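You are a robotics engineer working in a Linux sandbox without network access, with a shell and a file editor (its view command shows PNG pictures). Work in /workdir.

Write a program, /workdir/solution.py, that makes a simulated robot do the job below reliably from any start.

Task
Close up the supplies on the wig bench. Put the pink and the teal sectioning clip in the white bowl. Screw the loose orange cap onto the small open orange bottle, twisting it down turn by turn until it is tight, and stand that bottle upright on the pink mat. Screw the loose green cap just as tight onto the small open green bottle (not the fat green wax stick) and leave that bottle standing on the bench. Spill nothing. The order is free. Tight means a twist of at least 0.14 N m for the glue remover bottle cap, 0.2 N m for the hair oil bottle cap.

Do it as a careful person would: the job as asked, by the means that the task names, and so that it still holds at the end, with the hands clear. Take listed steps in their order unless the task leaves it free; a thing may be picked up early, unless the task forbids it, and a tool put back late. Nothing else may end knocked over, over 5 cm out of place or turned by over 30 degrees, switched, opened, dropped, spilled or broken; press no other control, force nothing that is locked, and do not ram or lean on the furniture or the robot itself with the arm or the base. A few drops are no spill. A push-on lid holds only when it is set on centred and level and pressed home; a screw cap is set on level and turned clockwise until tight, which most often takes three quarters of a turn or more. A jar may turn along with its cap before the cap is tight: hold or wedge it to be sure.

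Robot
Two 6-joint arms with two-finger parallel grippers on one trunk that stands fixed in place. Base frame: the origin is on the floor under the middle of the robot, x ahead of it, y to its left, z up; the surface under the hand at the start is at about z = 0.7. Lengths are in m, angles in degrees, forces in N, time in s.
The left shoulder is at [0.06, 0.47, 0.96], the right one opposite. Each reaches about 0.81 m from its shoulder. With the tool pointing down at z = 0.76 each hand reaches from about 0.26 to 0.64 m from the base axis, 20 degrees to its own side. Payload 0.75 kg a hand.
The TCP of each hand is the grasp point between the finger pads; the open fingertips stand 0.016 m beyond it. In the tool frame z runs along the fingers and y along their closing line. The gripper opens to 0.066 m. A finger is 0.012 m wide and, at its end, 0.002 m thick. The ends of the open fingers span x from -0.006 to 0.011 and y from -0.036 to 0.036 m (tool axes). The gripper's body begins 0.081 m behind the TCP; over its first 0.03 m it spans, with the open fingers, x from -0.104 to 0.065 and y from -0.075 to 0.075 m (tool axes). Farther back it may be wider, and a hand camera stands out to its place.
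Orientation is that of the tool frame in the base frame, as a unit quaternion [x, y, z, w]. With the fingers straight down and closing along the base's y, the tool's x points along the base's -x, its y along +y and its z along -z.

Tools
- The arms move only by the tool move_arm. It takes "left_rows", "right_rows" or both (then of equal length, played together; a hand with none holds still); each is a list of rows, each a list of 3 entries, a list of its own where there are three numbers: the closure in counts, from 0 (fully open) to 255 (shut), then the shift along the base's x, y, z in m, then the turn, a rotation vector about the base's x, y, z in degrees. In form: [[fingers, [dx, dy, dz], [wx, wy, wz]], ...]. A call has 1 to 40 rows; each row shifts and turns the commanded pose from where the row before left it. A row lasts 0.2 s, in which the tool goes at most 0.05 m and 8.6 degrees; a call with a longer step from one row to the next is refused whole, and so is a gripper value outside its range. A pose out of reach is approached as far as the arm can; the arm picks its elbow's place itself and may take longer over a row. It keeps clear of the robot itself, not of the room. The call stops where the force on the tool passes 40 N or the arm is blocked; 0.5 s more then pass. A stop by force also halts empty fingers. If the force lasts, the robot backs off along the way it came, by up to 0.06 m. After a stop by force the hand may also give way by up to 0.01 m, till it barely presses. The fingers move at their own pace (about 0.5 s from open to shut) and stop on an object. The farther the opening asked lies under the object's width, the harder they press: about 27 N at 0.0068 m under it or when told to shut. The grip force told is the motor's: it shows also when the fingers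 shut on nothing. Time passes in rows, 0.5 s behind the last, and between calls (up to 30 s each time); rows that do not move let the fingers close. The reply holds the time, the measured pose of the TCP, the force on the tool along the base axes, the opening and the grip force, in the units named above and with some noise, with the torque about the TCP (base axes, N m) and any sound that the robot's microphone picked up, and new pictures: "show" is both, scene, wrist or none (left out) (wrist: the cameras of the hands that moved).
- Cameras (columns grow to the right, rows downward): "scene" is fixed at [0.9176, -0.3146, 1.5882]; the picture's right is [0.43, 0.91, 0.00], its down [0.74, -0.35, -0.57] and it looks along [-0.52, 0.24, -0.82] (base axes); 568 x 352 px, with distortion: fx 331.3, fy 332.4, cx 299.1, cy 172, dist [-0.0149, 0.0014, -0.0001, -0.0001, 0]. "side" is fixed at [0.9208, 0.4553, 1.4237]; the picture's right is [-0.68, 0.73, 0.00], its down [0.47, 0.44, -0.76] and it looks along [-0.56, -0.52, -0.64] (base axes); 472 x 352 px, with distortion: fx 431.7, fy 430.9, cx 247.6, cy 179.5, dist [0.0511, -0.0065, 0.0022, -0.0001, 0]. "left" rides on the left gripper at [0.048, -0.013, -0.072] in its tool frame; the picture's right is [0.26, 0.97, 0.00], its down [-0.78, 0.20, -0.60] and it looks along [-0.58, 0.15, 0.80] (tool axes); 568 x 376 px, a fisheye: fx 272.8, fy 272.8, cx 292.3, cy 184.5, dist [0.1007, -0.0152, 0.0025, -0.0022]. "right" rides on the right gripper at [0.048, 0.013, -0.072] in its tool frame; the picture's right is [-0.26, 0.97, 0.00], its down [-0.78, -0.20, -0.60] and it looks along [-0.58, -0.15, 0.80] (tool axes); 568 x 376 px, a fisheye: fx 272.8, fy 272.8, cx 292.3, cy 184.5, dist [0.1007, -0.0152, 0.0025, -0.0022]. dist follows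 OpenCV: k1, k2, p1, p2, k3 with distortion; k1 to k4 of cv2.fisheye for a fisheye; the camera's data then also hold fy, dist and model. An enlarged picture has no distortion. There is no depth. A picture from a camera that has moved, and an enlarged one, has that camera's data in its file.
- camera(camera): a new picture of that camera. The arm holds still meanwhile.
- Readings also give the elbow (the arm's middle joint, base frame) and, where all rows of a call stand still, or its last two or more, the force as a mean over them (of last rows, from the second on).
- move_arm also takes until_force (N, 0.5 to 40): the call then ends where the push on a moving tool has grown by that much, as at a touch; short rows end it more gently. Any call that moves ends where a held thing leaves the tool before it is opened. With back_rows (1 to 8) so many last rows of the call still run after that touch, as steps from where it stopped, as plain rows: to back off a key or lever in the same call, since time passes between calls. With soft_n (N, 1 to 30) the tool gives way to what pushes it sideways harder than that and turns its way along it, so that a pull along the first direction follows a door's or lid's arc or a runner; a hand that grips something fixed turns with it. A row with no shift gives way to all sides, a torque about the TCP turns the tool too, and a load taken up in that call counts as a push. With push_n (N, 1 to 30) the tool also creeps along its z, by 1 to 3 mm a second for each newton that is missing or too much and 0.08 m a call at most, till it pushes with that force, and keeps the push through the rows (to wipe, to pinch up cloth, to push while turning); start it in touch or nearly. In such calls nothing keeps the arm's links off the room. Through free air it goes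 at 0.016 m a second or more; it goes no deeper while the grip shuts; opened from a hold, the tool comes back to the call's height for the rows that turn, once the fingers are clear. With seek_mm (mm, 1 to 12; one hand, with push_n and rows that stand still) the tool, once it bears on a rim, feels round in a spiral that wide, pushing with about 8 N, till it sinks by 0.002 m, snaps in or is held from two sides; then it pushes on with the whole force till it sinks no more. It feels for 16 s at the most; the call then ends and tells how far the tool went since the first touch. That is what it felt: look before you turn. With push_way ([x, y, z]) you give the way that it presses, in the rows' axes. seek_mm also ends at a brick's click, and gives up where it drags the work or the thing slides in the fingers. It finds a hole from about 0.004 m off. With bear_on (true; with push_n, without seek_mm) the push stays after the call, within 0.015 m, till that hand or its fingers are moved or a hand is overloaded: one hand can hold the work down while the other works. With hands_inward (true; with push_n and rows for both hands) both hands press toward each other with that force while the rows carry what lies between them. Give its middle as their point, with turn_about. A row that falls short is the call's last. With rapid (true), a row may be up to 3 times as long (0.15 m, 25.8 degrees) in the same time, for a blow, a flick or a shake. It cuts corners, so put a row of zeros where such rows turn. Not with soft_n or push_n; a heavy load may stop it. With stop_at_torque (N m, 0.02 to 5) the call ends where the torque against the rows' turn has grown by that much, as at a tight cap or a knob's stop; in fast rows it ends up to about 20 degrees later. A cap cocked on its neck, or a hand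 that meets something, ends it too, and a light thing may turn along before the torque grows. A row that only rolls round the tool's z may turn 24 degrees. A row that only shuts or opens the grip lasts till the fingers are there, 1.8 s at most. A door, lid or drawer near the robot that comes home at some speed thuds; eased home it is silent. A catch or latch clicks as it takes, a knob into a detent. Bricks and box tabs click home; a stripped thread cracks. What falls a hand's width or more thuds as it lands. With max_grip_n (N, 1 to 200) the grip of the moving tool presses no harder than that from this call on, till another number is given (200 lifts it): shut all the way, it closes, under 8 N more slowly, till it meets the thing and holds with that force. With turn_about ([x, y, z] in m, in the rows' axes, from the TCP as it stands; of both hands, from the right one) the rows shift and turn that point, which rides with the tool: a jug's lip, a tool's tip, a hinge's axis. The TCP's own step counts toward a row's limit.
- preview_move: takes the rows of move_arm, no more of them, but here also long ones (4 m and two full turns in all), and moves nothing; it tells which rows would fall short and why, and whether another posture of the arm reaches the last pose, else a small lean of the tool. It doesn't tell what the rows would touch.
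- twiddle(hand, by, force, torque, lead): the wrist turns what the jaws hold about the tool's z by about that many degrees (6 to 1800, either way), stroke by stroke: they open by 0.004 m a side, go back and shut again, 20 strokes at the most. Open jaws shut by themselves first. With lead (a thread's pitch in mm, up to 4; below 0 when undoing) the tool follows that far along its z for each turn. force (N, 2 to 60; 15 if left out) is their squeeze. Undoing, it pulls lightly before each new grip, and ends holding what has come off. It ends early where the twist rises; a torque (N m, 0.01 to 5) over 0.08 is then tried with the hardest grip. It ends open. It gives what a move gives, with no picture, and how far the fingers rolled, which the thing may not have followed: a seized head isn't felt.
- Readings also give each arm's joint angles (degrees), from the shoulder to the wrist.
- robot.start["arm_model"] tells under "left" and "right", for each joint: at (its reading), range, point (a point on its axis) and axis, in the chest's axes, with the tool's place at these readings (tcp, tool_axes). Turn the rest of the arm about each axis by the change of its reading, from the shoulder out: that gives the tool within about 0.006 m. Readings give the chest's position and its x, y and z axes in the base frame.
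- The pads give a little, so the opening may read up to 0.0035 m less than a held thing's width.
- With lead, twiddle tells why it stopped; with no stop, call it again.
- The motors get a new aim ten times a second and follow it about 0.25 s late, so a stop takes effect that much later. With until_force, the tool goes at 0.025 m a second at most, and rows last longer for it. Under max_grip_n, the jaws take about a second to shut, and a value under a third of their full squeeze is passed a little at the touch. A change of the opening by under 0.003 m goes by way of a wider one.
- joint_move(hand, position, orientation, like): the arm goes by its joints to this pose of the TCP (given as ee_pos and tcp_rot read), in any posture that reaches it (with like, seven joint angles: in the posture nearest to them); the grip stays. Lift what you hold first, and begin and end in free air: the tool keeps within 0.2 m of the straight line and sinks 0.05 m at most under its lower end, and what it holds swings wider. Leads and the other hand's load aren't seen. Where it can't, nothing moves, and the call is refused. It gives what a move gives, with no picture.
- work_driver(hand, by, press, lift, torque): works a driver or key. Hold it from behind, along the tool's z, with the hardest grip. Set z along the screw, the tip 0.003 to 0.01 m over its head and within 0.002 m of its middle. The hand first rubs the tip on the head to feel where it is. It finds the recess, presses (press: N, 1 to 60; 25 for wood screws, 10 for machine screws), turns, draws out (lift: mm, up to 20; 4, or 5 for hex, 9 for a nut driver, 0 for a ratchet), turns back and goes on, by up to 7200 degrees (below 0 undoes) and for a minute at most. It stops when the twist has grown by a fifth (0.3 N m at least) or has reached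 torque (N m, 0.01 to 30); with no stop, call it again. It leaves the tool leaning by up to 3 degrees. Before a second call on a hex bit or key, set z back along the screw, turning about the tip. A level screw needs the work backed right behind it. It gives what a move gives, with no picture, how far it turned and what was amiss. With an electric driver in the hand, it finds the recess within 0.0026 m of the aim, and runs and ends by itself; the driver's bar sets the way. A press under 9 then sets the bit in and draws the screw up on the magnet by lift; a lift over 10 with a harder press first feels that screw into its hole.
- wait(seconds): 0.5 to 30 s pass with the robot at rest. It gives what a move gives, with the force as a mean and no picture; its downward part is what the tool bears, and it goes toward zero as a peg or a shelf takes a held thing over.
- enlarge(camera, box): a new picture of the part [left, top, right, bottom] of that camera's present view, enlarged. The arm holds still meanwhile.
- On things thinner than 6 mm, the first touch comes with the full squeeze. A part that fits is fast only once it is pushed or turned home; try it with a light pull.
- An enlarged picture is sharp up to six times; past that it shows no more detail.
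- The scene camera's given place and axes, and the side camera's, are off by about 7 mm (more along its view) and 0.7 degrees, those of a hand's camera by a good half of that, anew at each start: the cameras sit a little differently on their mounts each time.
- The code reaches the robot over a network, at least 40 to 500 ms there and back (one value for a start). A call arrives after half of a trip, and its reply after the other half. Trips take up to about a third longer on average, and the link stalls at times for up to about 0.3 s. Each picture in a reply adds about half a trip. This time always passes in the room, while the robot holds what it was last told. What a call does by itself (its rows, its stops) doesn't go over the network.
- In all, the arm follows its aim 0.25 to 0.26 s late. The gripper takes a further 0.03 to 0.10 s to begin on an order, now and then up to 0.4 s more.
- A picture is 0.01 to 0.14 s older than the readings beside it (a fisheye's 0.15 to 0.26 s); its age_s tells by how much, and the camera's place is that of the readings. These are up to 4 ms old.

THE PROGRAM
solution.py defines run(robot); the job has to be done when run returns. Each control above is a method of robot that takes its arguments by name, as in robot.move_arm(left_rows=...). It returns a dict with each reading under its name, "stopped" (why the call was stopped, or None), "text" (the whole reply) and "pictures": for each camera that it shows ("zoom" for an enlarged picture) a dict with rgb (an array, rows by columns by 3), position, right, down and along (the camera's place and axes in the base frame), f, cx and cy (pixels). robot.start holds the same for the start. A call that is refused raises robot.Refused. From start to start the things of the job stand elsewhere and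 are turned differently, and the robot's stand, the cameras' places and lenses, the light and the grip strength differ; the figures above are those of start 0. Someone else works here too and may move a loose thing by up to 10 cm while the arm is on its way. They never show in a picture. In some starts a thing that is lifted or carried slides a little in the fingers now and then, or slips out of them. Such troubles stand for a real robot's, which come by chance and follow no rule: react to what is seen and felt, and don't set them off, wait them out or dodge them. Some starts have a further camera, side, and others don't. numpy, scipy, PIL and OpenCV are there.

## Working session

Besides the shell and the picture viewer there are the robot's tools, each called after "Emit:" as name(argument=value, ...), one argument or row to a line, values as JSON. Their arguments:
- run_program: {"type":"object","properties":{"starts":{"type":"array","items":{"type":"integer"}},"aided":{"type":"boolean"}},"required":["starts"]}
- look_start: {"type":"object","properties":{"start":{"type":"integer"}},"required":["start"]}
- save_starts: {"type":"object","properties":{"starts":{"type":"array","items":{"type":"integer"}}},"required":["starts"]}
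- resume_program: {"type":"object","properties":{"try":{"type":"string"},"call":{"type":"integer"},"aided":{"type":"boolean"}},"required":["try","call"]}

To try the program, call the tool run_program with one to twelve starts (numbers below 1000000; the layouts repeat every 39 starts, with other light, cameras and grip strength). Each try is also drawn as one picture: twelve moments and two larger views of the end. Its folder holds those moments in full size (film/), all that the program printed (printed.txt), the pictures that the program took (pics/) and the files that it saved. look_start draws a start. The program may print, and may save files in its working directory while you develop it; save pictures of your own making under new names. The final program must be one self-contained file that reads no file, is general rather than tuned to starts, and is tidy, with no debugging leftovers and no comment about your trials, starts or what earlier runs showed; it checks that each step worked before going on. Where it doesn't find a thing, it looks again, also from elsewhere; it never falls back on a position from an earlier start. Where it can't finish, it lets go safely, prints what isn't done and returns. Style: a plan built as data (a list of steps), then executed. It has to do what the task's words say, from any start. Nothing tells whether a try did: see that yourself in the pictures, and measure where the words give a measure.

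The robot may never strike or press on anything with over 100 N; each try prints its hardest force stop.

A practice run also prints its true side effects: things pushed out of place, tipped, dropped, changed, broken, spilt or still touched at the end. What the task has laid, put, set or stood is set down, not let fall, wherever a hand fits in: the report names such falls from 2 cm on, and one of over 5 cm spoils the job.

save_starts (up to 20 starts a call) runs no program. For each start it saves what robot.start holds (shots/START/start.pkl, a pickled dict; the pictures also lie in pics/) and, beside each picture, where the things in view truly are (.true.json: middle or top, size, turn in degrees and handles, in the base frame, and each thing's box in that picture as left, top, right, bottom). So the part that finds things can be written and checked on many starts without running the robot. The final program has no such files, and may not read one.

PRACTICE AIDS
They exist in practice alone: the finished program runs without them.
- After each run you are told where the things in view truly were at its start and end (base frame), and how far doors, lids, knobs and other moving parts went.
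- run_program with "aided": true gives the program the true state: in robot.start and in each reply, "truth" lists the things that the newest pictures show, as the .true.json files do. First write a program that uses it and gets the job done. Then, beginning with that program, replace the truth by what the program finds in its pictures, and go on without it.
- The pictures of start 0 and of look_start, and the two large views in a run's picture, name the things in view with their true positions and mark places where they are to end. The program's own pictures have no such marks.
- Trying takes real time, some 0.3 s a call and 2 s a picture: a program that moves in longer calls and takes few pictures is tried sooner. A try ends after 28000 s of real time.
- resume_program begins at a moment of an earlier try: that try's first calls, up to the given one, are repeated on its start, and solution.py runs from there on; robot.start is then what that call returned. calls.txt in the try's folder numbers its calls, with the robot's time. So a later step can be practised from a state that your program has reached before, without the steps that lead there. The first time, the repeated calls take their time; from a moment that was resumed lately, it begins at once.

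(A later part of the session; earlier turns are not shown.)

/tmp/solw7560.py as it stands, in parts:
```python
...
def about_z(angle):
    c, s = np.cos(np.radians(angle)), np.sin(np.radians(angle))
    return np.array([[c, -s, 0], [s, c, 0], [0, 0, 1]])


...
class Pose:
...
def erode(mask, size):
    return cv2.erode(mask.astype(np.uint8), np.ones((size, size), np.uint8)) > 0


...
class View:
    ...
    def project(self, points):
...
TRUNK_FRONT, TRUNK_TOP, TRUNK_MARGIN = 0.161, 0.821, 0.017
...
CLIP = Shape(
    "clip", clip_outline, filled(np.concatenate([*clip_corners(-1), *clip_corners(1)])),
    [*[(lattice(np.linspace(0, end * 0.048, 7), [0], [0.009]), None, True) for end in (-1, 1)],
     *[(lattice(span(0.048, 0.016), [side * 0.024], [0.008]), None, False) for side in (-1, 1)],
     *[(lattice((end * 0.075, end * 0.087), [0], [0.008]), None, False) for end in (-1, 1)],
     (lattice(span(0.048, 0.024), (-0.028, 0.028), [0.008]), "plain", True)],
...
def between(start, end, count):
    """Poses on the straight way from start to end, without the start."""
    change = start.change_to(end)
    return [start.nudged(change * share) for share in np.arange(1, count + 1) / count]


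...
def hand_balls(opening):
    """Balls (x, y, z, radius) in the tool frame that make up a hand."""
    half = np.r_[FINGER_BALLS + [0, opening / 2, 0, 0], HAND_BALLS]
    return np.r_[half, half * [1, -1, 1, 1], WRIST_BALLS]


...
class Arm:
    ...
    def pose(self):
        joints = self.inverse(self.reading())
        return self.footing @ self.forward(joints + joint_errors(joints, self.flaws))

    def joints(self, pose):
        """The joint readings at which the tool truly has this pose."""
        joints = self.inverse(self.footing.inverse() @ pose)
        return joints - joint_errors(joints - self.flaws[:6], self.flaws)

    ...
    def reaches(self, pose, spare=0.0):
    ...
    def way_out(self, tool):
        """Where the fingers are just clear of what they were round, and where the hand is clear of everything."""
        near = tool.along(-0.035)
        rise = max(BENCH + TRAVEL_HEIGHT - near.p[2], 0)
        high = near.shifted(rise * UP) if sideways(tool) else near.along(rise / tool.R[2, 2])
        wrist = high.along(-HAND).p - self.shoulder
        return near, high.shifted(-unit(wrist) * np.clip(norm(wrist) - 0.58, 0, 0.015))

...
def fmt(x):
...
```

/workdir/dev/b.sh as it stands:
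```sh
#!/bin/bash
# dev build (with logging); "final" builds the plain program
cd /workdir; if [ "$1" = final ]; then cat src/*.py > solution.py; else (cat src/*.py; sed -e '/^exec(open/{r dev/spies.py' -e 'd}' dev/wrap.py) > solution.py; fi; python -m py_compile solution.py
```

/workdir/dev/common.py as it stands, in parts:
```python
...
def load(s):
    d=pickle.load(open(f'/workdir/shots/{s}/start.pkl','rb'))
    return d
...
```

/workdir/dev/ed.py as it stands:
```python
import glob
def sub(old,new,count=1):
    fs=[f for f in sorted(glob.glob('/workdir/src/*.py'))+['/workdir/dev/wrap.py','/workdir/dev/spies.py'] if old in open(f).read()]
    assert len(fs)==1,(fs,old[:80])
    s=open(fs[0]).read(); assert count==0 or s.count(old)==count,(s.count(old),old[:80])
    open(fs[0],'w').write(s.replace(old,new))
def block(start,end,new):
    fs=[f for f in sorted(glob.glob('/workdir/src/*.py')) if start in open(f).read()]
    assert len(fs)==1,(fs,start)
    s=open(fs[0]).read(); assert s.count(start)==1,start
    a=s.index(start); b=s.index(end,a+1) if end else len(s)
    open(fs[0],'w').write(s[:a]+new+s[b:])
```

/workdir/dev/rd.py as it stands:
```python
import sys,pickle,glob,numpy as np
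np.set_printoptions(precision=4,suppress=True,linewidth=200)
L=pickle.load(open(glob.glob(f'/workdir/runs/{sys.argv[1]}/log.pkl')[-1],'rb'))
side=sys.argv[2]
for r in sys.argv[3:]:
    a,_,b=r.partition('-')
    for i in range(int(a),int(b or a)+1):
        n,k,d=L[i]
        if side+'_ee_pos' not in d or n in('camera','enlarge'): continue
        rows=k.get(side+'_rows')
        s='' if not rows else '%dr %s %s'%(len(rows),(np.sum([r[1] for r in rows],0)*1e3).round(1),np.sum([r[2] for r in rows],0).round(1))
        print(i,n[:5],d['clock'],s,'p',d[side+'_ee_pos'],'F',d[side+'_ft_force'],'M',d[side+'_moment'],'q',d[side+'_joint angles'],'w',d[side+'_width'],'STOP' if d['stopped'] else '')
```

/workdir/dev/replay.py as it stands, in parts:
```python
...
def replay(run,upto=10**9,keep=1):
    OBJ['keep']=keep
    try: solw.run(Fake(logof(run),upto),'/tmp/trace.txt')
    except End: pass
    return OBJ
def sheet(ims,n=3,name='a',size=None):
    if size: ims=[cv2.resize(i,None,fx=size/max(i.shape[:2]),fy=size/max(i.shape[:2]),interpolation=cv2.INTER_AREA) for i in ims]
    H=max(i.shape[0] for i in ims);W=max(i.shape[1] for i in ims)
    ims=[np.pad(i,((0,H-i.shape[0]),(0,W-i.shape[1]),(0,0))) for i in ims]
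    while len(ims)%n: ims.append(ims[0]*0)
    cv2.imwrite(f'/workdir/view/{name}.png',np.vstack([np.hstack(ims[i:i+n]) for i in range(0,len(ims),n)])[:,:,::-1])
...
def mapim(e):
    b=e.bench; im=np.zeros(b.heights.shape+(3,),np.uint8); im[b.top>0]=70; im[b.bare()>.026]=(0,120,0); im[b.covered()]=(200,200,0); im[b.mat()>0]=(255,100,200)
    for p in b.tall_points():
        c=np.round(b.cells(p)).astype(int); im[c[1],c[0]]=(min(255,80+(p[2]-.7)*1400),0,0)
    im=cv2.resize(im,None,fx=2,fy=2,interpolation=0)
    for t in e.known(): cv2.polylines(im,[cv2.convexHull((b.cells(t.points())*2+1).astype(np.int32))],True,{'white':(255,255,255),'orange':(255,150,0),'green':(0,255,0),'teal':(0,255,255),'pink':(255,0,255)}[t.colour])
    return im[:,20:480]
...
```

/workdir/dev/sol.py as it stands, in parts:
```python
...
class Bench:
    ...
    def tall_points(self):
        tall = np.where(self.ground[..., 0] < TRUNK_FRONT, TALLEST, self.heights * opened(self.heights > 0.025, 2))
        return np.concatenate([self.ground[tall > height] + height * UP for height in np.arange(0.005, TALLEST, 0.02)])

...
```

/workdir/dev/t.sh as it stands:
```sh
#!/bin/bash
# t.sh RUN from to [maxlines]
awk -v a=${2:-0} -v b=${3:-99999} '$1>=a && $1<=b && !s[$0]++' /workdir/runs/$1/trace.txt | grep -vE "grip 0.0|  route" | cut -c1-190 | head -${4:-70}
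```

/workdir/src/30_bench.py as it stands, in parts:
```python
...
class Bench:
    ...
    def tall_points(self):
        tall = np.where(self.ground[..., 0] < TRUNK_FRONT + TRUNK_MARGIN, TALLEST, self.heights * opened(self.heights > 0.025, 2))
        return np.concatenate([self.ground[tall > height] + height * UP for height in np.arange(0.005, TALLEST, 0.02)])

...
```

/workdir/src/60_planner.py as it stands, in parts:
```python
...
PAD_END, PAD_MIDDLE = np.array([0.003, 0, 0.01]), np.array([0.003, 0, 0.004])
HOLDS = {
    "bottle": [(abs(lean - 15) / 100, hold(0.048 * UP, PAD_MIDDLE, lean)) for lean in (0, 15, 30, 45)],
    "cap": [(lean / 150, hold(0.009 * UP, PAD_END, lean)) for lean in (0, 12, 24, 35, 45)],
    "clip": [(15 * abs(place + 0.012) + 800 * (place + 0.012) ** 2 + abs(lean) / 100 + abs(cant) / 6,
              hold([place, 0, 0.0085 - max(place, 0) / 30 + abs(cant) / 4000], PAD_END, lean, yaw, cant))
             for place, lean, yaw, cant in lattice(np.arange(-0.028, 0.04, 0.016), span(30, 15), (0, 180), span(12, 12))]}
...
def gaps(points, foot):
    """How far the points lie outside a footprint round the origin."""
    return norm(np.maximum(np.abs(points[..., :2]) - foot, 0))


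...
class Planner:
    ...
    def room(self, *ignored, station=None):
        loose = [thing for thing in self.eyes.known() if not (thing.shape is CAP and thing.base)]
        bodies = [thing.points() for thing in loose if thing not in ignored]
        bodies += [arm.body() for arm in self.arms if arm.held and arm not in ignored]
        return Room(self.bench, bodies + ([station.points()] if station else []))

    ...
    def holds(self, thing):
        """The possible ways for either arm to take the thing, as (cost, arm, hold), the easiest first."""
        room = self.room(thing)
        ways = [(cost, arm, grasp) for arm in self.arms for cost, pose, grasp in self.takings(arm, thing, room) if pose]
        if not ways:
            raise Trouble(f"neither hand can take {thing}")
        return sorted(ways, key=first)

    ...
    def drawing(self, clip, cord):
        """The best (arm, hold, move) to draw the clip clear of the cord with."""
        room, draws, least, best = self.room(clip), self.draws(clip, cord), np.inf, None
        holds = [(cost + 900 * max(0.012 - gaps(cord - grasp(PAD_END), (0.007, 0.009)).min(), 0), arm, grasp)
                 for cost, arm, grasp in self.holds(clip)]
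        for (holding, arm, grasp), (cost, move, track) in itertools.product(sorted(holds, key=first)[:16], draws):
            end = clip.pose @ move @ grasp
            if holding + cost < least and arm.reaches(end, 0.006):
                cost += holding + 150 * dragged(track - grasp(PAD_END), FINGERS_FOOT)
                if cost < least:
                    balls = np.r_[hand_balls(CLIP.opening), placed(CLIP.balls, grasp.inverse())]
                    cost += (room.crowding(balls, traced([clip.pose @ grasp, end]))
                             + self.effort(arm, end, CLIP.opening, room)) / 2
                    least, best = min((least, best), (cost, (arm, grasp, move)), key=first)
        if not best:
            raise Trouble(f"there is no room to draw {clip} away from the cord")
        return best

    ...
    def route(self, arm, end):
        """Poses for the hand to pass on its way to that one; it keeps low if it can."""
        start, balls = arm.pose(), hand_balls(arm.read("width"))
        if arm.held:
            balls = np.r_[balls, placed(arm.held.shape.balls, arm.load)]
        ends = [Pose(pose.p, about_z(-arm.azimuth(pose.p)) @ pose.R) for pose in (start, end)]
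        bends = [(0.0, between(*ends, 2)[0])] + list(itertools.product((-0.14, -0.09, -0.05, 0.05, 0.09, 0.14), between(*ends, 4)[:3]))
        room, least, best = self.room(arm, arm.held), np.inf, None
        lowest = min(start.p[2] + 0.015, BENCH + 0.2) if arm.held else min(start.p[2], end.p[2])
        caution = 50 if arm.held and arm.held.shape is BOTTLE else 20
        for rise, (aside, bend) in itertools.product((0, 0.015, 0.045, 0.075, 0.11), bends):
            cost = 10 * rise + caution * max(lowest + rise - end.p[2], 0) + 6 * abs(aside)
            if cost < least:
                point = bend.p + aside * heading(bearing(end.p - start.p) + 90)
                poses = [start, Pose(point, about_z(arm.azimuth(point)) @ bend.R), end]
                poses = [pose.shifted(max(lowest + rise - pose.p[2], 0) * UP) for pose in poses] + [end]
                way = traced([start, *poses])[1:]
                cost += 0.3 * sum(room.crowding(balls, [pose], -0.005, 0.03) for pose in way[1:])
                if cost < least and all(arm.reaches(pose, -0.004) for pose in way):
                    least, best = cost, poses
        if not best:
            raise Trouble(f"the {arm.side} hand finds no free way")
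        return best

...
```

```bash
cd /workdir; dev/t.sh 030_start55 60 160 | cut -c1-210; 
```

```text
60    lower right (0.3624 -0.1573 0.7360 y135 t29) -> None at (0.3621 -0.1566 0.7329 y135 t29) F[-2.6 -6.4  5.1] true [0.366, -0.14, 0.741] yNone tNone 
67   view right -> _ 0.51 [ 2.4  2.8 -1.8 -0.1 -1.   0.8] > [ 1.2  1.6 -1.4 -0.2 -0.7  0.5]  
67   shows_inside pink clip -> True true [0.365, -0.137, 0.74] yNone tNone 
67  > untangle teal clip
70   view right -> _ 0.45 [-1.2 -0.9 -1.5  0.4  0.  -0.3] > [-0.8 -0.8 -0.9  0.3  0.  -0.2]  
71   fit (0.2198 -0.2374 0.7000 y66 t0) [6] -> [(0.2213 -0.2367 0.6999 y66 t0) 0.982] right teal clip true [0.229, -0.224, 0.712] yNone tNone 
71      both [0.98 0.71] 66.0
72   cord_in -> <199>  
72  > bring teal clip [19] white bowl
72   transfer teal clip [19] [left right] [pink clip] -> None  
72   transfer teal clip [30] [left right] -> None  
72   XX bring teal clip [19] white bowl neither hand can take the teal clip to its place
72  > start_over
74   > look_round
75    view scene -> _  
76    view left -> _ 0.82 [-0.2  1.4 -1.7 -0.3 -0.3  0. ] > [-0.1  0.9 -1.1 -0.2 -0.3  0. ]  
77    view right -> _ 0.71 [-0.1 -0.6  2.7  0.3  0.4 -0.2] > [-0.1 -0.6  2.8  0.3  0.4 -0.2]  2s
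78    fit (0.3596 -0.1389 0.7000 y-0 t0) [6] 0.05 -> [(0.3625 -0.1368 0.7005 y-0 t0) 1] scene white bowl true [0.368, -0.127, 0.729] y-135.0 t0 
79    fit (0.5348 -0.1638 0.7000 y-0 t0) [6] 0.05 -> [(0.5348 -0.1638 0.6994 y-0 t1) 1] scene orange bottle true [0.541, -0.153, 0.746] y-166.0 t0 
80    fit (0.4921 -0.3027 0.7000 y-0 t0) [6] 0.05 -> [(0.4936 -0.3015 0.7006 y-0 t0) 0.997] right green bottle true [0.499, -0.289, 0.746] y11.0 t0 
81    fit (0.6808 -0.2285 0.7000 y0 t0) [6] 0.05 -> [(0.6808 -0.2285 0.6996 y0 t0) 1] scene orange cap true [0.686, -0.219, 0.708] y-135.0 t0 
82    fit (0.6162 -0.2823 0.7000 y0 t0) [6] 0.05 -> [(0.6177 -0.2809 0.6993 y0 t0) 1] right green cap true [0.622, -0.269, 0.708] y-135.0 t0 
83    fit (0.2213 -0.2367 0.7000 y66 t0) [6] 0.05 -> [(0.2199 -0.2374 0.7001 y66 t0) 0.967] scene teal clip true [0.229, -0.224, 0.712] yNone tNone 
83       both [0.97 0.56] 66.0
83    shows_inside pink clip -> True true [0.365, -0.137, 0.74] yNone tNone 
83  > untangle teal clip
86   view right -> _ 0.46 [-1.1 -0.9 -0.5  0.4  0.1 -0.3] > [-1.  -1.  -0.7  0.4  0.1 -0.3]  
87   fit (0.2199 -0.2374 0.7000 y66 t0) [6] -> [(0.2214 -0.2367 0.7000 y67 t0) 0.98] right teal clip true [0.229, -0.224, 0.712] yNone tNone 
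87      both [0.98 0.7 ] 66.0
88   cord_in -> <194>  
88  > bring teal clip [19] white bowl
88   transfer teal clip [19] [left right] [pink clip] -> None  
88   transfer teal clip [30] [left right] -> [right (0.2214 -0.2367 0.7000 y67 t0) (0.0415 -0.0018 0.0190 y0 l-15)]  
88   > take right teal clip (0.0415 -0.0018 0.0190 y0 l-15)
91    view right -> _ 0.46 [-0.7 -0.7 -0.4  0.4  0.1 -0.3] > [-0.7 -0.8 -0.5  0.4  0.1 -0.3]  
92    fit (0.2214 -0.2367 0.7000 y67 t0) [6] -> [(0.2216 -0.2364 0.6999 y66 t0) 0.969] right teal clip true [0.229, -0.224, 0.712] yNone tNone 
92       both [0.97 0.66] 66.0
95    settle (0.2499 -0.1936 0.7521 y66 l-15) 0.003 -> None right e[-0.5  0.1 -0.4] 0.1 
96    fit (0.2216 -0.2364 0.7000 y66 t0) [6] -> [(0.2217 -0.2352 0.7001 y66 t0) 1] right teal clip true [0.229, -0.224, 0.712] yNone tNone 
96       both [1.   0.89] 66.0
99    settle (0.2400 -0.1979 0.7191 y66 l-15) -> None right e[1.3 0.  2.1] 0.2 
100    fit (0.2217 -0.2352 0.7000 y66 t0) [6] -> [(0.2221 -0.2342 0.6993 y66 t0) 1] right teal clip true [0.229, -0.224, 0.712] yNone tNone 
100       both [1.   0.89] 66.0
101    grip 0 -> None right w0.0111 f22.5 
101   > put right [30] None
101    > carry right [30] []
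108    settle (0.3612 -0.0045 0.7300 y-158 l-15) 0.002 0.04 -> None right e[0.6 1.1 0.3] 0.3 
110    lower right (0.4003 0.0082 0.7000 y-158 t0) -> None at (0.4014 0.0087 0.6992 y-158 t0) F[-10.  -20.3   8.9] true [0.411, 0.022, 0.712] yNone tNone 
117   fit (0.4003 0.0082 0.7000 y-158 t0) [6] -> [(0.4033 0.0111 0.6998 y-157 t0) 1] right teal clip true [0.412, 0.021, 0.712] yNone tNone 
117      both [1.   0.78] -158.0
117   transfer teal clip [19] [left right] [pink clip] -> [right (0.4033 0.0111 0.7000 y-157 t0) (-0.0065 0.0000 0.0174 y0 l-15)]  
117   > take right teal clip (-0.0065 0.0000 0.0174 y0 l-15)
120    view right -> _ 0.21 [ 0.3 -2.3  2.   0.3 -0.4 -0.1] > [-0.2 -1.3  0.3  0.2 -0.4  0.1]  
121    fit (0.4033 0.0111 0.7000 y-157 t0) [6] -> [(0.4040 0.0109 0.7013 y-158 t0) 1] right teal clip true [0.412, 0.021, 0.712] yNone tNone 
121       both [1.   0.94] -158.0
124    settle (0.4016 0.0100 0.7512 y-158 l-15) 0.003 -> None right e[-0.1  0.2  0.9] 0.1 
125    fit (0.4040 0.0109 0.7000 y-158 t0) [6] -> [(0.4040 0.0109 0.7000 y-158 t0) 0] right teal clip true [0.44, -0.026, 0.712] yNone tNone 
125       both [0. 0.] -176.0
125    XX take right teal clip (-0.0065 0.0000 0.0174 y0 l-15) the teal clip does not show where it should be
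125  > start_over
132   > look_round
133    view scene -> _  
134    view left -> _ 0.90 [-0.1  0.8 -1.1 -0.2 -0.3 -0. ] > [-0.1  0.8 -1.1 -0.2 -0.3  0. ]  2s
135    view right -> _ 0.77 [0.3 0.1 1.8 0.2 0.3 0. ] > [0.4 0.1 1.8 0.2 0.3 0. ]  
136    fit (0.3625 -0.1368 0.7000 y-0 t0) [6] 0.05 -> [(0.3627 -0.1367 0.7006 y-0 t0) 1] scene white bowl true [0.368, -0.127, 0.729] y-135.0 t0 
137    fit (0.5348 -0.1638 0.7000 y-0 t0) [6] 0.05 -> [(0.5348 -0.1638 0.6994 y-0 t1) 1] scene orange bottle true [0.541, -0.153, 0.746] y-166.0 t0 
138    fit (0.4936 -0.3015 0.7000 y-0 t0) [6] 0.05 -> [(0.4926 -0.3021 0.7010 y-0 t0) 0.999] right green bottle true [0.499, -0.289, 0.746] y11.0 t0 
139    fit (0.6808 -0.2285 0.7000 y0 t0) [6] 0.05 -> [(0.6808 -0.2285 0.6996 y0 t0) 1] scene orange cap true [0.686, -0.219, 0.708] y-135.0 t0 
140    fit (0.6177 -0.2809 0.7000 y0 t0) [6] 0.05 -> [(0.6170 -0.2815 0.6993 y0 t0) 1] right green cap true [0.622, -0.269, 0.708] y-135.0 t0 
141    fit (0.4040 0.0109 0.7000 y-158 t0) [6] 0.05 -> [(0.4040 0.0109 0.7000 y-158 t0) 0] scene teal clip true [0.44, -0.026, 0.712] yNone tNone 
```

```bash
cd /workdir; dev/t.sh 030_start63 48 168 | cut -c1-210; python dev/rd.py 030_start63 right 116-124
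```

```text
48   cord_in -> []  
48  > bring pink clip [96] white bowl
48   transfer pink clip [96] [left right] [] -> None  
48   transfer pink clip [30] [left right] -> [left (0.4926 0.0118 0.7000 y-65 t0) (-0.0144 0.0000 0.0187 y0 l30)]  
48   > take left pink clip (-0.0144 0.0000 0.0187 y0 l30)
51    view left -> _ 0.79 [-2.3 -0.1 -1.5 -0.1  0.1 -0.2] > [-1.8  0.2 -1.5 -0.1 -0.1 -0.1]  
52    fit (0.4926 0.0118 0.7000 y-65 t0) [6] -> [(0.4916 0.0120 0.7016 y-65 t0) 0.982] left pink clip true [0.512, 0.014, 0.712] yNone tNone 
52       both [0.98 0.81] -65.0
55    settle (0.4782 0.0409 0.7490 y-65 l30) 0.003 -> None left e[0.2 0.4 0.8] 0.3 
56    fit (0.4916 0.0120 0.7000 y-65 t0) [6] -> [(0.4924 0.0123 0.7042 y-65 t0) 0.962] left pink clip true [0.512, 0.014, 0.712] yNone tNone 
56       both [0.96 0.69] -65.0
58    settle (0.4863 0.0253 0.7229 y-65 l30) -> None left e[ 0.5 -0.4  0.8] 0.3 
59    fit (0.4924 0.0123 0.7000 y-65 t0) [6] -> [(0.4932 0.0121 0.7044 y-65 t0) 0.94] left pink clip true [0.512, 0.014, 0.712] yNone tNone 
59       both [0.94 0.7 ] -65.0
60    grip 0 -> None left w0.0138 f33.1 
60   > put left [30] None
60    > carry left [30] []
66    settle (0.4122 0.0033 0.7273 y-65 l30) 0.002 0.04 -> None left e[-0.7 -1.2  0.6] 0.2 
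68    lower left (0.4183 -0.0098 0.7000 y-65 t0) -> None at (0.4212 -0.0133 0.7042 y-65 t1) F[ 13.9 -13.9   6.1] true [0.441, -0.014, 0.712] yNone tNone 
75   fit (0.4183 -0.0098 0.7000 y-65 t0) [6] -> [(0.4198 -0.0127 0.7016 y-65 t0) 0.981] left pink clip true [0.441, -0.014, 0.712] yNone tNone 
75      both [0.98 0.81] -65.0
75   transfer pink clip [96] [left right] [] -> [right (0.4198 -0.0127 0.7000 y-65 t0) (-0.0090 -0.0021 0.0213 y0 l0)]  4s
75   > take right pink clip (-0.0090 -0.0021 0.0213 y0 l0)
80    view right -> _ 0.54 [ 1.2  2.3 -0.1  0.1 -0.2 -0. ] > [ 0.4  1.2 -0.2  0.  -0.  -0. ]  
81    fit (0.4198 -0.0127 0.7000 y-65 t0) [6] -> [(0.4187 -0.0142 0.7015 y-65 t0) 0.981] right pink clip true [0.441, -0.014, 0.712] yNone tNone 
81       both [0.98 0.76] -65.0
84    settle (0.4064 -0.0100 0.7555 y-65 l0) 0.003 -> None right e[1.7 0.2 1.9] 0.3 
85    fit (0.4187 -0.0142 0.7000 y-65 t0) [6] -> [(0.4183 -0.0140 0.7029 y-65 t0) 0.981] right pink clip true [0.441, -0.014, 0.712] yNone tNone 
85       both [0.98 0.74] -65.0
87    settle (0.4127 -0.0067 0.7242 y-65 l0) -> None right e[0.4 0.7 0.5] 0.4 
88    fit (0.4183 -0.0140 0.7000 y-65 t0) [6] -> [(0.4185 -0.0136 0.7020 y-65 t0) 0.981] right pink clip true [0.441, -0.014, 0.712] yNone tNone 
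88       both [0.98 0.73] -65.0
89    grip 0 -> None right w0.0108 f33.1 
89   > put right [96] white bowl
89    > carry right [96] []
95    fit (0.3115 -0.1343 0.7000 y0 t0) [6] -> [(0.3146 -0.1326 0.7004 y0 t0) 1] right white bowl true [0.339, -0.135, 0.729] y43.0 t0 
97    settle (0.3012 -0.1388 0.7682 y54 l-29) 0.002 0.04 -> None right e[1.4 0.9 0.5] 0.2 
99    lower right (0.2976 -0.1401 0.7360 y60 t29) -> None at (0.2980 -0.1397 0.7332 y60 t29) F[ -7.5 -10.6   6.3] true [0.324, -0.136, 0.741] yNone tNone 
106   view right -> _ 0.59 [ 0.7  2.4 -0.4  0.5 -0.4 -0.2] > [ 0.2  1.4 -0.2  0.3 -0.2 -0.1]  
106   shows_inside pink clip -> True true [0.326, -0.135, 0.74] yNone tNone 
106  > untangle teal clip
109   view right -> _ 0.69 [-4.1 -3.  -1.  -0.7  0.2 -0.4] > [-1.  -1.2 -0.8 -0.2  0.  -0.1]  
110   fit (0.2122 -0.2088 0.7000 y122 t0) [6] -> [(0.2134 -0.2056 0.7000 y122 t0) 0.979] right teal clip true [0.24, -0.208, 0.712] yNone tNone 
110      both [0.98 1.  ] 122.0
111   cord_in -> <153>  
111   drawing teal clip <153> -> [right (-0.0356 -0.0015 0.0185 y-180 l-29) (0.0250 -0.0433 0.0000 y-30 t0)]  6s
111   > take right teal clip (-0.0356 -0.0015 0.0185 y-180 l-29)
114    view right -> _ 0.70 [ 0.   0.1 -1.5 -0.4  0.2 -0. ] > [ 0.2  0.2 -1.1 -0.3  0.1 -0. ]  
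115    fit (0.2134 -0.2056 0.7000 y122 t0) [6] -> [(0.2127 -0.2062 0.7001 y122 t0) 0.898] right teal clip true [0.24, -0.208, 0.712] yNone tNone 
115       both [0.9 0.6] 122.0
118    settle (0.2477 -0.2470 0.7482 y-58 l-29) 0.003 -> None right e[ 0.1 -0.4 -0.9] 0.2 
119    fit (0.2127 -0.2062 0.7000 y122 t0) [6] -> [(0.2128 -0.2070 0.7035 y122 t0) 0.952] right teal clip true [0.24, -0.208, 0.712] yNone tNone 
119       both [0.95 0.54] 122.0
122    !! move_arm stopped in row 1 (right hand): the force on the tool passed its limit at 45 N (the readings are from after the stop); the commanded pose is now the measured one stopped in
122    XX settle (0.2331 -0.2363 0.7220 y-58 l-29) the right arm stopped in row 1 (right hand): the force on the tool passed its limit at 45 N (the readings are from after the stop)
122  > start_over
129   > look_round
130    view scene -> _  
131    view left -> _ 0.60 [-2.2  4.   0.5 -0.4 -0.   0. ] > [-0.5  3.3 -0.5 -0.2 -0.1 -0. ]  2s
132    view right -> _ 0.72 [-0.1 -1.3  0.9  0.2  0.3  0.2] > [-0.1 -1.4  0.9  0.2  0.3  0.2]  2s
133    fit (0.3146 -0.1326 0.7000 y0 t0) [6] 0.05 -> [(0.3145 -0.1354 0.7017 y0 t0) 1] right white bowl true [0.339, -0.135, 0.729] y43.0 t0 
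134    fit (0.6304 -0.1630 0.7000 y-0 t0) [6] 0.05 -> [(0.6304 -0.1630 0.6991 y-0 t1) 0.966] scene orange bottle true [0.653, -0.163, 0.746] y56.0 t0 
135    fit (0.4206 -0.2607 0.7000 y-0 t0) [6] 0.05 -> [(0.4255 -0.2604 0.7007 y-0 t0) 0.979] right green bottle true [0.45, -0.259, 0.746] y121.0 t0 
136    fit (0.6629 -0.2192 0.7000 y0 t0) [6] 0.05 -> [(0.6629 -0.2192 0.6995 y0 t0) 1] scene orange cap true [0.686, -0.219, 0.708] y-135.0 t0 
137    fit (0.5959 -0.2720 0.7000 y-0 t0) [6] 0.05 -> [(0.5982 -0.2720 0.6992 y-0 t0) 1] right green cap true [0.622, -0.269, 0.708] y-135.0 t0 
138    fit (0.2128 -0.2070 0.7000 y122 t0) [6] 0.05 -> [(0.1951 -0.1908 0.7003 y-60 t0) 0.206] scene teal clip true [0.246, -0.188, 0.712] yNone tNone 
138       both [0.1  0.21] 93.0
138    candidates [_ _ _] <26340> -> [[0.169 (0.2160 -0.2340 0.7000 y60 t0)]]  
139    fit (0.2160 -0.2340 0.7000 y60 t0) [6] 0.05 -> [(0.2150 -0.2304 0.7000 y-111 t0) 0.222] scene teal clip true [0.246, -0.188, 0.712] yNone tNone 
139       both [0.1  0.22] 93.0
116 move_ 145.7 1r [0. 0. 0.] [0. 0. 0.] p [0.3309, -0.2894, 0.8573] F [1.0, 1.9, -2.9] M [-0.11, -0.3, -0.05] q [17.8, 17.2, 0.0, 115.1, 28.8, 68.3, 68.8] w 0.0267 
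117 move_ 148.7 12r [ -60.4   41.8 -119.9] [-0.8  1.7  0.4] p [0.2756, -0.2471, 0.745] F [3.6, 0.2, 6.4] M [0.0, 0.34, 0.16] q [27.8, 31.1, 0.0, 123.4, 41.5, 47.0, 59.8] w 0.0267 
118 move_ 149.6 1r [7.8 3.  7.7] [ 0.7 -1.4 -0.1] p [0.2754, -0.2472, 0.7448] F [-4.9, -1.8, -5.0] M [-0.02, -0.39, -0.23] q [27.8, 31.1, 0.0, 123.5, 41.6, 46.9, 59.7] w 0.0267 
120 move_ 152.1 7r [-22.3   7.6 -33.3] [-0.7  1.3  0.1] p [0.264, -0.2366, 0.7231] F [4.5, -3.3, 16.0] M [0.04, 0.22, 0.18] q [30.2, 34.6, 0.0, 124.2, 46.8, 42.9, 56.1] w 0.0265 
121 move_ 153.1 2r [-2.9  0.2 -3.6] [-0.4  0.1  0.3] p [0.2626, -0.2342, 0.7225] F [5.2, -5.4, 23.2] M [0.21, 0.24, 0.15] q [30.6, 34.7, 0.0, 124.3, 47.6, 42.5, 55.6] w 0.0259 
122 move_ 154.0 1r [11.2  6.  12.6] [ 1.5 -1.8 -0.6] p [0.2631, -0.2334, 0.7245] F [-3.5, -1.1, 2.7] M [0.02, -0.33, -0.13] q [30.5, 34.4, 0.0, 124.3, 47.5, 43.0, 55.0] w 0.0243 STOP
123 move_ 155.0 1r [0. 0. 0.] [0. 0. 0.] p [0.2629, -0.2329, 0.7251] F [0.7, -0.5, 6.1] M [0.09, -0.28, 0.0] q [30.5, 34.4, 0.0, 124.3, 47.8, 43.1, 54.6] w 0.0437 
124 move_ 156.6 5r [27.4 -5.1 45.7] [ 1.9 -2.8  0.2] p [0.2839, -0.2411, 0.7605] F [-2.9, 0.7, -10.7] M [-0.03, -0.34, -0.19] q [27.5, 28.6, 0.0, 123.2, 42.4, 47.8, 58.2] w 0.0443 
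```

```bash
cd /workdir; cat dev/rec.py; cat dev/replay.py; python dev/rec.py 030_start63 110 115 119 138
```

```text
import sys; sys.path.insert(0,'/workdir/dev')
from replay import *
SH={'cap_outline':CAP,'bottle_outline':BOTTLE,'closed_outline':CLOSED_BOTTLE,'body_outline':BOTTLE_BODY,'bowl_outline':BOWL,'clip_outline':CLIP}
def recs(run,want=lambda r:True):
    """yields (record, view, thing)"""
    f=f'/workdir/runs/{run}/rec.pkl'; R=pickle.load(open(f if os.path.exists(f) else f'/workdir/cache/rec_{run}.pkl','rb')); L=logof(run)
    for r in R:
        if not want(r): continue
        v=View(list(L[r['i']][2]['pictures'].values())[0],r['cam']); v.pose=Pose(*r['vp']); v.wood=r['wood']
        v.free=np.unpackbits(r['free'])[:v.free.size].reshape(v.free.shape).astype(np.float32)
        yield r,v,Thing(r['colour'],SH[r['outline']],Pose(*r['p']))
def recim(r,v,t,P=None):
    im=draw(v,t.shape.outline,t.colour,P or Pose(*r['r'][:2])); im[cv2.Canny((v.free*255).astype(np.uint8),50,100)>0]=(255,0,0)
    return label(im,'%d %.2f'%(r['i'],r['r'][2]))
if __name__=='__main__':
    ims=[]; A=sys.argv[1:]
    while A:
        run=A.pop(0); I=[]
        while A and '_' not in A[0]: I.append(int(A.pop(0)))
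        ims+=[recim(*x) for x in recs(run,lambda r:r['i'] in I)]
    sheet(ims,3,size=460)
import sys,glob,pickle,types,os
os.environ['OMP_NUM_THREADS']='1'
src=''.join(open(f).read() for f in sorted(glob.glob('/workdir/src/*.py')))+open('/workdir/dev/wrap.py').read()
if 'SRC' in os.environ: src=open(os.environ['SRC']).read()
solw=sys.modules['solw']=types.ModuleType('solw'); open('/tmp/solw%d.py'%os.getpid(),'w').write(src); exec(compile(src,'/tmp/solw%d.py'%os.getpid(),'exec'),solw.__dict__)
from solw import *
class End(BaseException): pass
def logof(run): return pickle.load(open(glob.glob(f'/workdir/runs/{run}/log.pkl')[-1],'rb'))
class Fake:
    class Refused(Exception): pass
    def __init__(s,log,upto): s.log=log; s.i=0; s.start=log[0][2]; s.upto=upto
    def __getattr__(s,name):
        def f(**k):
            s.i+=1
            if s.i>=len(s.log) or s.i>s.upto: raise End
            n,kk,d=s.log[s.i]
            if n!=name or kk.get('camera')!=k.get('camera'): print('diverged at',s.i,n,name); raise End
            return d
        return f
KEEP=[1]
def replay(run,upto=10**9,keep=1):
    OBJ['keep']=keep
    try: solw.run(Fake(logof(run),upto),'/tmp/trace.txt')
    except End: pass
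    return OBJ
def sheet(ims,n=3,name='a',size=None):
    if size: ims=[cv2.resize(i,None,fx=size/max(i.shape[:2]),fy=size/max(i.shape[:2]),interpolation=cv2.INTER_AREA) for i in ims]
    H=max(i.shape[0] for i in ims);W=max(i.shape[1] for i in ims)
    ims=[np.pad(i,((0,H-i.shape[0]),(0,W-i.shape[1]),(0,0))) for i in ims]
    while len(ims)%n: ims.append(ims[0]*0)
    cv2.imwrite(f'/workdir/view/{name}.png',np.vstack([np.hstack(ims[i:i+n]) for i in range(0,len(ims),n)])[:,:,::-1])
def label(im,t): im=im.copy(); cv2.putText(im,str(t),(5,22),0,.7,(255,255,0),2); return im
def draw(v,outline,colour,pose,im=None,col=(0,0,255)):
    im=v.rgb.copy() if im is None else im
    for pts,*_ in outline(colour,pose.inverse()(v.pose.p)):
        for u in v.project(pose(pts)): cv2.circle(im,tuple(np.round(u).astype(int)),1,col,-1)
    return im
def mapim(e):
    b=e.bench; im=np.zeros(b.heights.shape+(3,),np.uint8); im[b.top>0]=70; im[b.bare()>.026]=(0,120,0); im[b.covered()]=(200,200,0); im[b.mat()>0]=(255,100,200)
    for p in b.tall_points():
        c=np.round(b.cells(p)).astype(int); im[c[1],c[0]]=(min(255,80+(p[2]-.7)*1400),0,0)
    im=cv2.resize(im,None,fx=2,fy=2,interpolation=0)
    for t in e.known(): cv2.polylines(im,[cv2.convexHull((b.cells(t.points())*2+1).astype(np.int32))],True,{'white':(255,255,255),'orange':(255,150,0),'green':(0,255,0),'teal':(0,255,255),'pink':(255,0,255)}[t.colour])
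    return im[:,20:480]
FITS={}
_fit=Thing.fit
def _f(s,v,p,*a,**k): r=_fit(s,v,p,*a,**k); FITS[(len(LOG)-1)*KEEP[0]]=(v,copy.copy(s),p,r); return r
Thing.fit=_f
def fitim(i):
    if i not in FITS:
        v=VIEWS[i]; im=v.rgb.copy()
    else: v,t,p,(P,s)=FITS[i]; im=draw(v,t.shape.outline,t.colour,P)
    im[cv2.Canny((v.free*255).astype(np.uint8),50,100)>0]=(255,0,0)
    return label(im,'%d %.2f'%(i,s) if i in FITS else i)
if __name__=='__main__':
    I=list(map(int,sys.argv[2:])); O=replay(sys.argv[1],max(map(abs,I)))
    sheet([fitim(i) if i>0 else mapim(O['Eyes']) for i in I],3,size=460)
```

View /workdir/view/a.png

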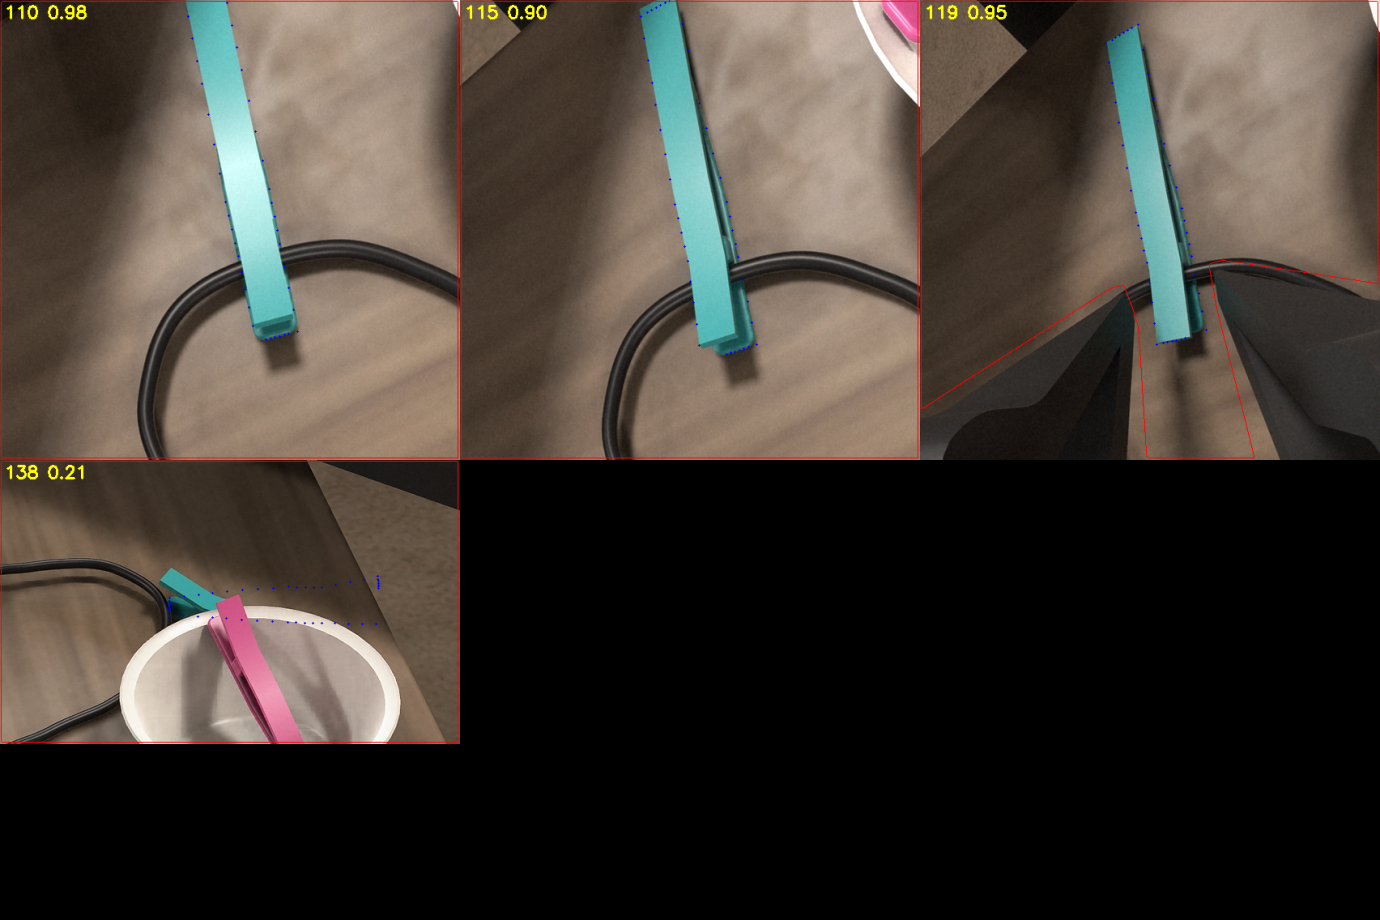

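```bash
cd /workdir; cat > /tmp/mk.py <<'E'
import sys,time; sys.path.insert(0,'/workdir/dev')
from rec import *
run,upto,name=sys.argv[1:4]
O=replay(run,int(upto),0); W=O['Worker']; W.arms[0].link.robot=None
pickle.dump(W,open(f'/workdir/cache/W{name}.pkl','wb'))
E
cp /tmp/mk.py dev/mk.py; (python dev/mk.py 030_start63 167 63 & python dev/mk.py 030_start55 158 55; wait); dev/t.sh 030_start63 140 168 | cut -c1-200 | tail -14;  dev/t.sh 030_start55 147 170 | cut -c1-200 | grep -v both
```

```text
Trying to put the teal clip in the bowl: neither hand can take the teal clip to its place.
Trying to put the teal clip in the bowl: the teal clip does not show where it should be.
Trying to put the teal clip in the bowl: the right arm stopped in row 1 (right hand): the force on the tool passed its limit at 45 N (the readings are from after the stop).
Trying to put the teal clip in the bowl: neither hand can take the teal clip.
157       both [0.25 0.29] 93.0
162    view scene -> _  
163    view left -> _ 0.22 [11.7 10.5  4.2 -0.8  1.2 -1.3] > [11.5 10.2  4.1 -0.8  1.2 -1.3]  2s
164    view right -> _ 0.56 [-0.3  0.6  1.8  0.3  0.1  0. ] > [-0.3  0.3  1.4  0.3  0.1  0. ]  3s
165    fit (0.2128 -0.2070 0.7000 y122 t0) [6] 0.05 -> [(0.2128 -0.2070 0.7000 y122 t0) 0] right teal clip true [0.246, -0.188, 0.712] yNone tNone 
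165       both [0. 0.] 93.0
166    fit (0.2128 -0.2070 0.7000 y122 t0) [6] 0.05 -> [(0.1953 -0.1906 0.7003 y-60 t0) 0.203] scene teal clip true [0.246, -0.188, 0.712] yNone tNone 
166       both [0.12 0.2 ] 93.0
166    candidates [_ _ _] <26340> -> [[0.344 (0.2190 -0.1950 0.7000 y90 t0)]]  
167    fit (0.2190 -0.1950 0.7000 y90 t0) [6] 0.05 -> [(0.2196 -0.1887 0.7006 y92 t0) 1] right teal clip true [0.246, -0.188, 0.712] yNone tNone 
167       both [1.   0.85] 93.0
167  > untangle teal clip
167   XX untangle teal clip neither hand can take the teal clip
167  > start_over
147   cord_in -> []  
147  > bring teal clip [19] white bowl
147   transfer teal clip [19] [left right] [pink clip] -> [right (0.4336 -0.0388 0.7000 y-176 t0) (-0.0225 0.0000 0.0174 y0 l-15)]  
147   > take right teal clip (-0.0225 0.0000 0.0174 y0 l-15)
150    view right -> _ 0.31 [ 1.6 -0.6 -0.4 -0.3  0.6 -0.1] > [ 1.1  0.3 -0.4 -0.1  0.3  0. ]  
151    fit (0.4336 -0.0388 0.7000 y-176 t0) [6] -> [(0.4332 -0.0373 0.7011 y-176 t0) 0.994] right teal clip true [0.44, -0.026, 0.712] yNone tNone 
154    settle (0.4466 -0.0364 0.7512 y-176 l-15) 0.003 -> None right e[0.9 1.8 3. ] 0.3 
155    fit (0.4332 -0.0373 0.7000 y-176 t0) [6] -> [(0.4335 -0.0390 0.7036 y-176 t0) 0.981] right teal clip true [0.44, -0.026, 0.712] yNone tNone 
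157    settle (0.4559 -0.0375 0.7210 y-176 l-15) -> None right e[0.6 1.  2.3] 0.1 
158    fit (0.4335 -0.0390 0.7000 y-176 t0) [6] -> [(0.4338 -0.0392 0.7044 y-176 t0) 0.981] right teal clip true [0.44, -0.026, 0.712] yNone tNone 
159    grip 0 -> None right w0.0121 f22.3 
159   > put right [19] white bowl
159    > carry right [19] [pink clip]
159     XX route right (0.3354 -0.1083 0.7903 y-30 l-15) the right hand finds no free way
159  > start_over
159   > let_stand right
168   > look_round
169    view scene -> _  
170    view left -> _ 0.93 [-0.1  0.8 -1.1 -0.2 -0.3 -0. ] > [-0.1  0.8 -1.1 -0.2 -0.3  0. ]  2s
```

```bash
cd /workdir; python - <<'E'
import sys; sys.path.insert(0,'dev')
from ed import *
sub("self.ground[..., 0] < TRUNK_FRONT + TRUNK_MARGIN,","self.ground[..., 0] < TRUNK_FRONT,")
sub("""        holds = [(cost + 900 * max(0.012 - gaps(cord - grasp(PAD_END), (0.007, 0.009)).min(), 0), arm, grasp)
""","""        holds = [(cost + 3e5 * max(0.012 - gaps(cord - grasp(PAD_END), (0.007, 0.011)).min(), 0) ** 2, arm, grasp)
""")
sub("""        bends = [(0.0, between(*ends, 2)[0])] + list(itertools.product((-0.14, -0.09, -0.05, 0.05, 0.09, 0.14), between(*ends, 4)[:3]))
""","""        middles = between(*ends, 4)[:3]
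        if abs(arm.joints(end)[5] - arm.joints(start)[5]) > 170:
            middles += [Pose(middles[1].p, about_z(180) @ middles[1].R)]
        bends = [(0, pose) for pose in middles[1::2]] + list(itertools.product((-0.14, -0.09, -0.05, 0.05, 0.09, 0.14), middles))
""")
E
dev/b.sh; cat > /tmp/t9.py <<'E'
import sys,time; sys.path.insert(0,'/workdir/dev')
from rec import *
W=pickle.load(open('cache/W63.pkl','rb')); clip=W.things[5]; P=W.planner; bowl=W.things[0]
print([fmt(a.footing) for a in W.arms])
try: print(len(P.holds(clip)))
except Trouble as e: print(e)
arm=W.arms[1]; room=P.room(clip); O=[]
for c,g in HOLDS['clip']:
    tool=clip.pose@g; near,high=arm.way_out(tool); B=hand_balls(CLIP.opening)
    d=min((room.tall.query(p(B[:,:3]))[0]-B[:,3]).min() for p in (tool,near,high))
    sp=max([s for s in (-.02,-.01,-.004,0,.003,.006) if arm.reaches(tool,s) and arm.reaches(near,s)],default=-1)
    O.append((min(d,.002)+sp,d,sp,arm.reaches(high),fmt(g)))
for o in sorted(O,reverse=True)[:8]: print(*map(fmt,o))
sheet([mapim(W.eyes),mapim(pickle.load(open('cache/W55.pkl','rb')).eyes)],2)
E
python /tmp/t9.py
```

```text
['(-0.0206 0.0029 0.0025 y0 t0)', '(-0.0228 0.0025 0.0044 y-1 t0)']
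18
0.008 0.00476 0.006 True (-0.0277 -0.0022 0.0217 y0 l15)
0.008 0.00454 0.006 True (-0.0335 -0.0018 0.0202 y-180 l-15)
0.008 0.00389 0.006 True (-0.0144 -0.0021 0.0214 y0 l29)
0.00581 -0.000192 0.006 True (-0.0117 -0.0022 0.0217 y0 l15)
0.005 0.00502 0.003 True (-0.0310 -0.0021 0.0213 y-180 l0)
0.005 0.00402 0.003 True (-0.0175 -0.0018 0.0202 y-180 l-15)
0.005 0.00352 0.003 True (-0.0036 -0.0015 0.0184 y-180 l-29)
0.005 0.0023 0.003 True (-0.0196 -0.0015 0.0185 y-180 l-29)
```

View /workdir/view/a.png

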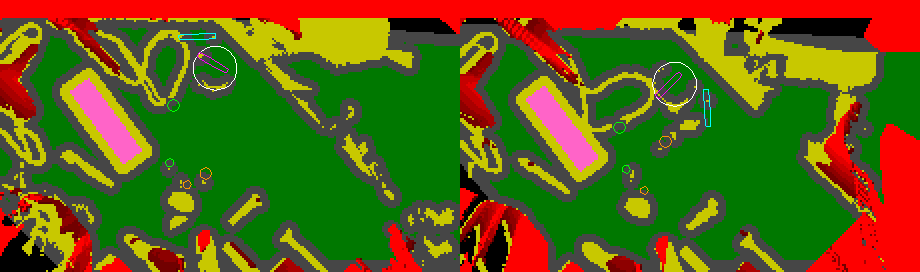

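```bash
cd /workdir; cat > /tmp/t9.py <<'E'
import sys,time; sys.path.insert(0,'/workdir/dev')
from rec import *
ims=[]
for W in (pickle.load(open('cache/W55.pkl','rb')),replay('030_start55',36,0)['Worker']):
    v=W.eyes.latest['scene']; b=W.eyes.bench; im=cv2.resize(v.rgb,None,fx=1.2,fy=1.2)
    e=(b.top>0)&~erode(b.top,3)
    for u in v.project(b.ground[e]): cv2.circle(im,tuple(np.round(u*1.2).astype(int)),1,(255,0,0),-1)
    ims.append(im)
sheet(ims,2)
E
python /tmp/t9.py
```

```text
(no output)
```

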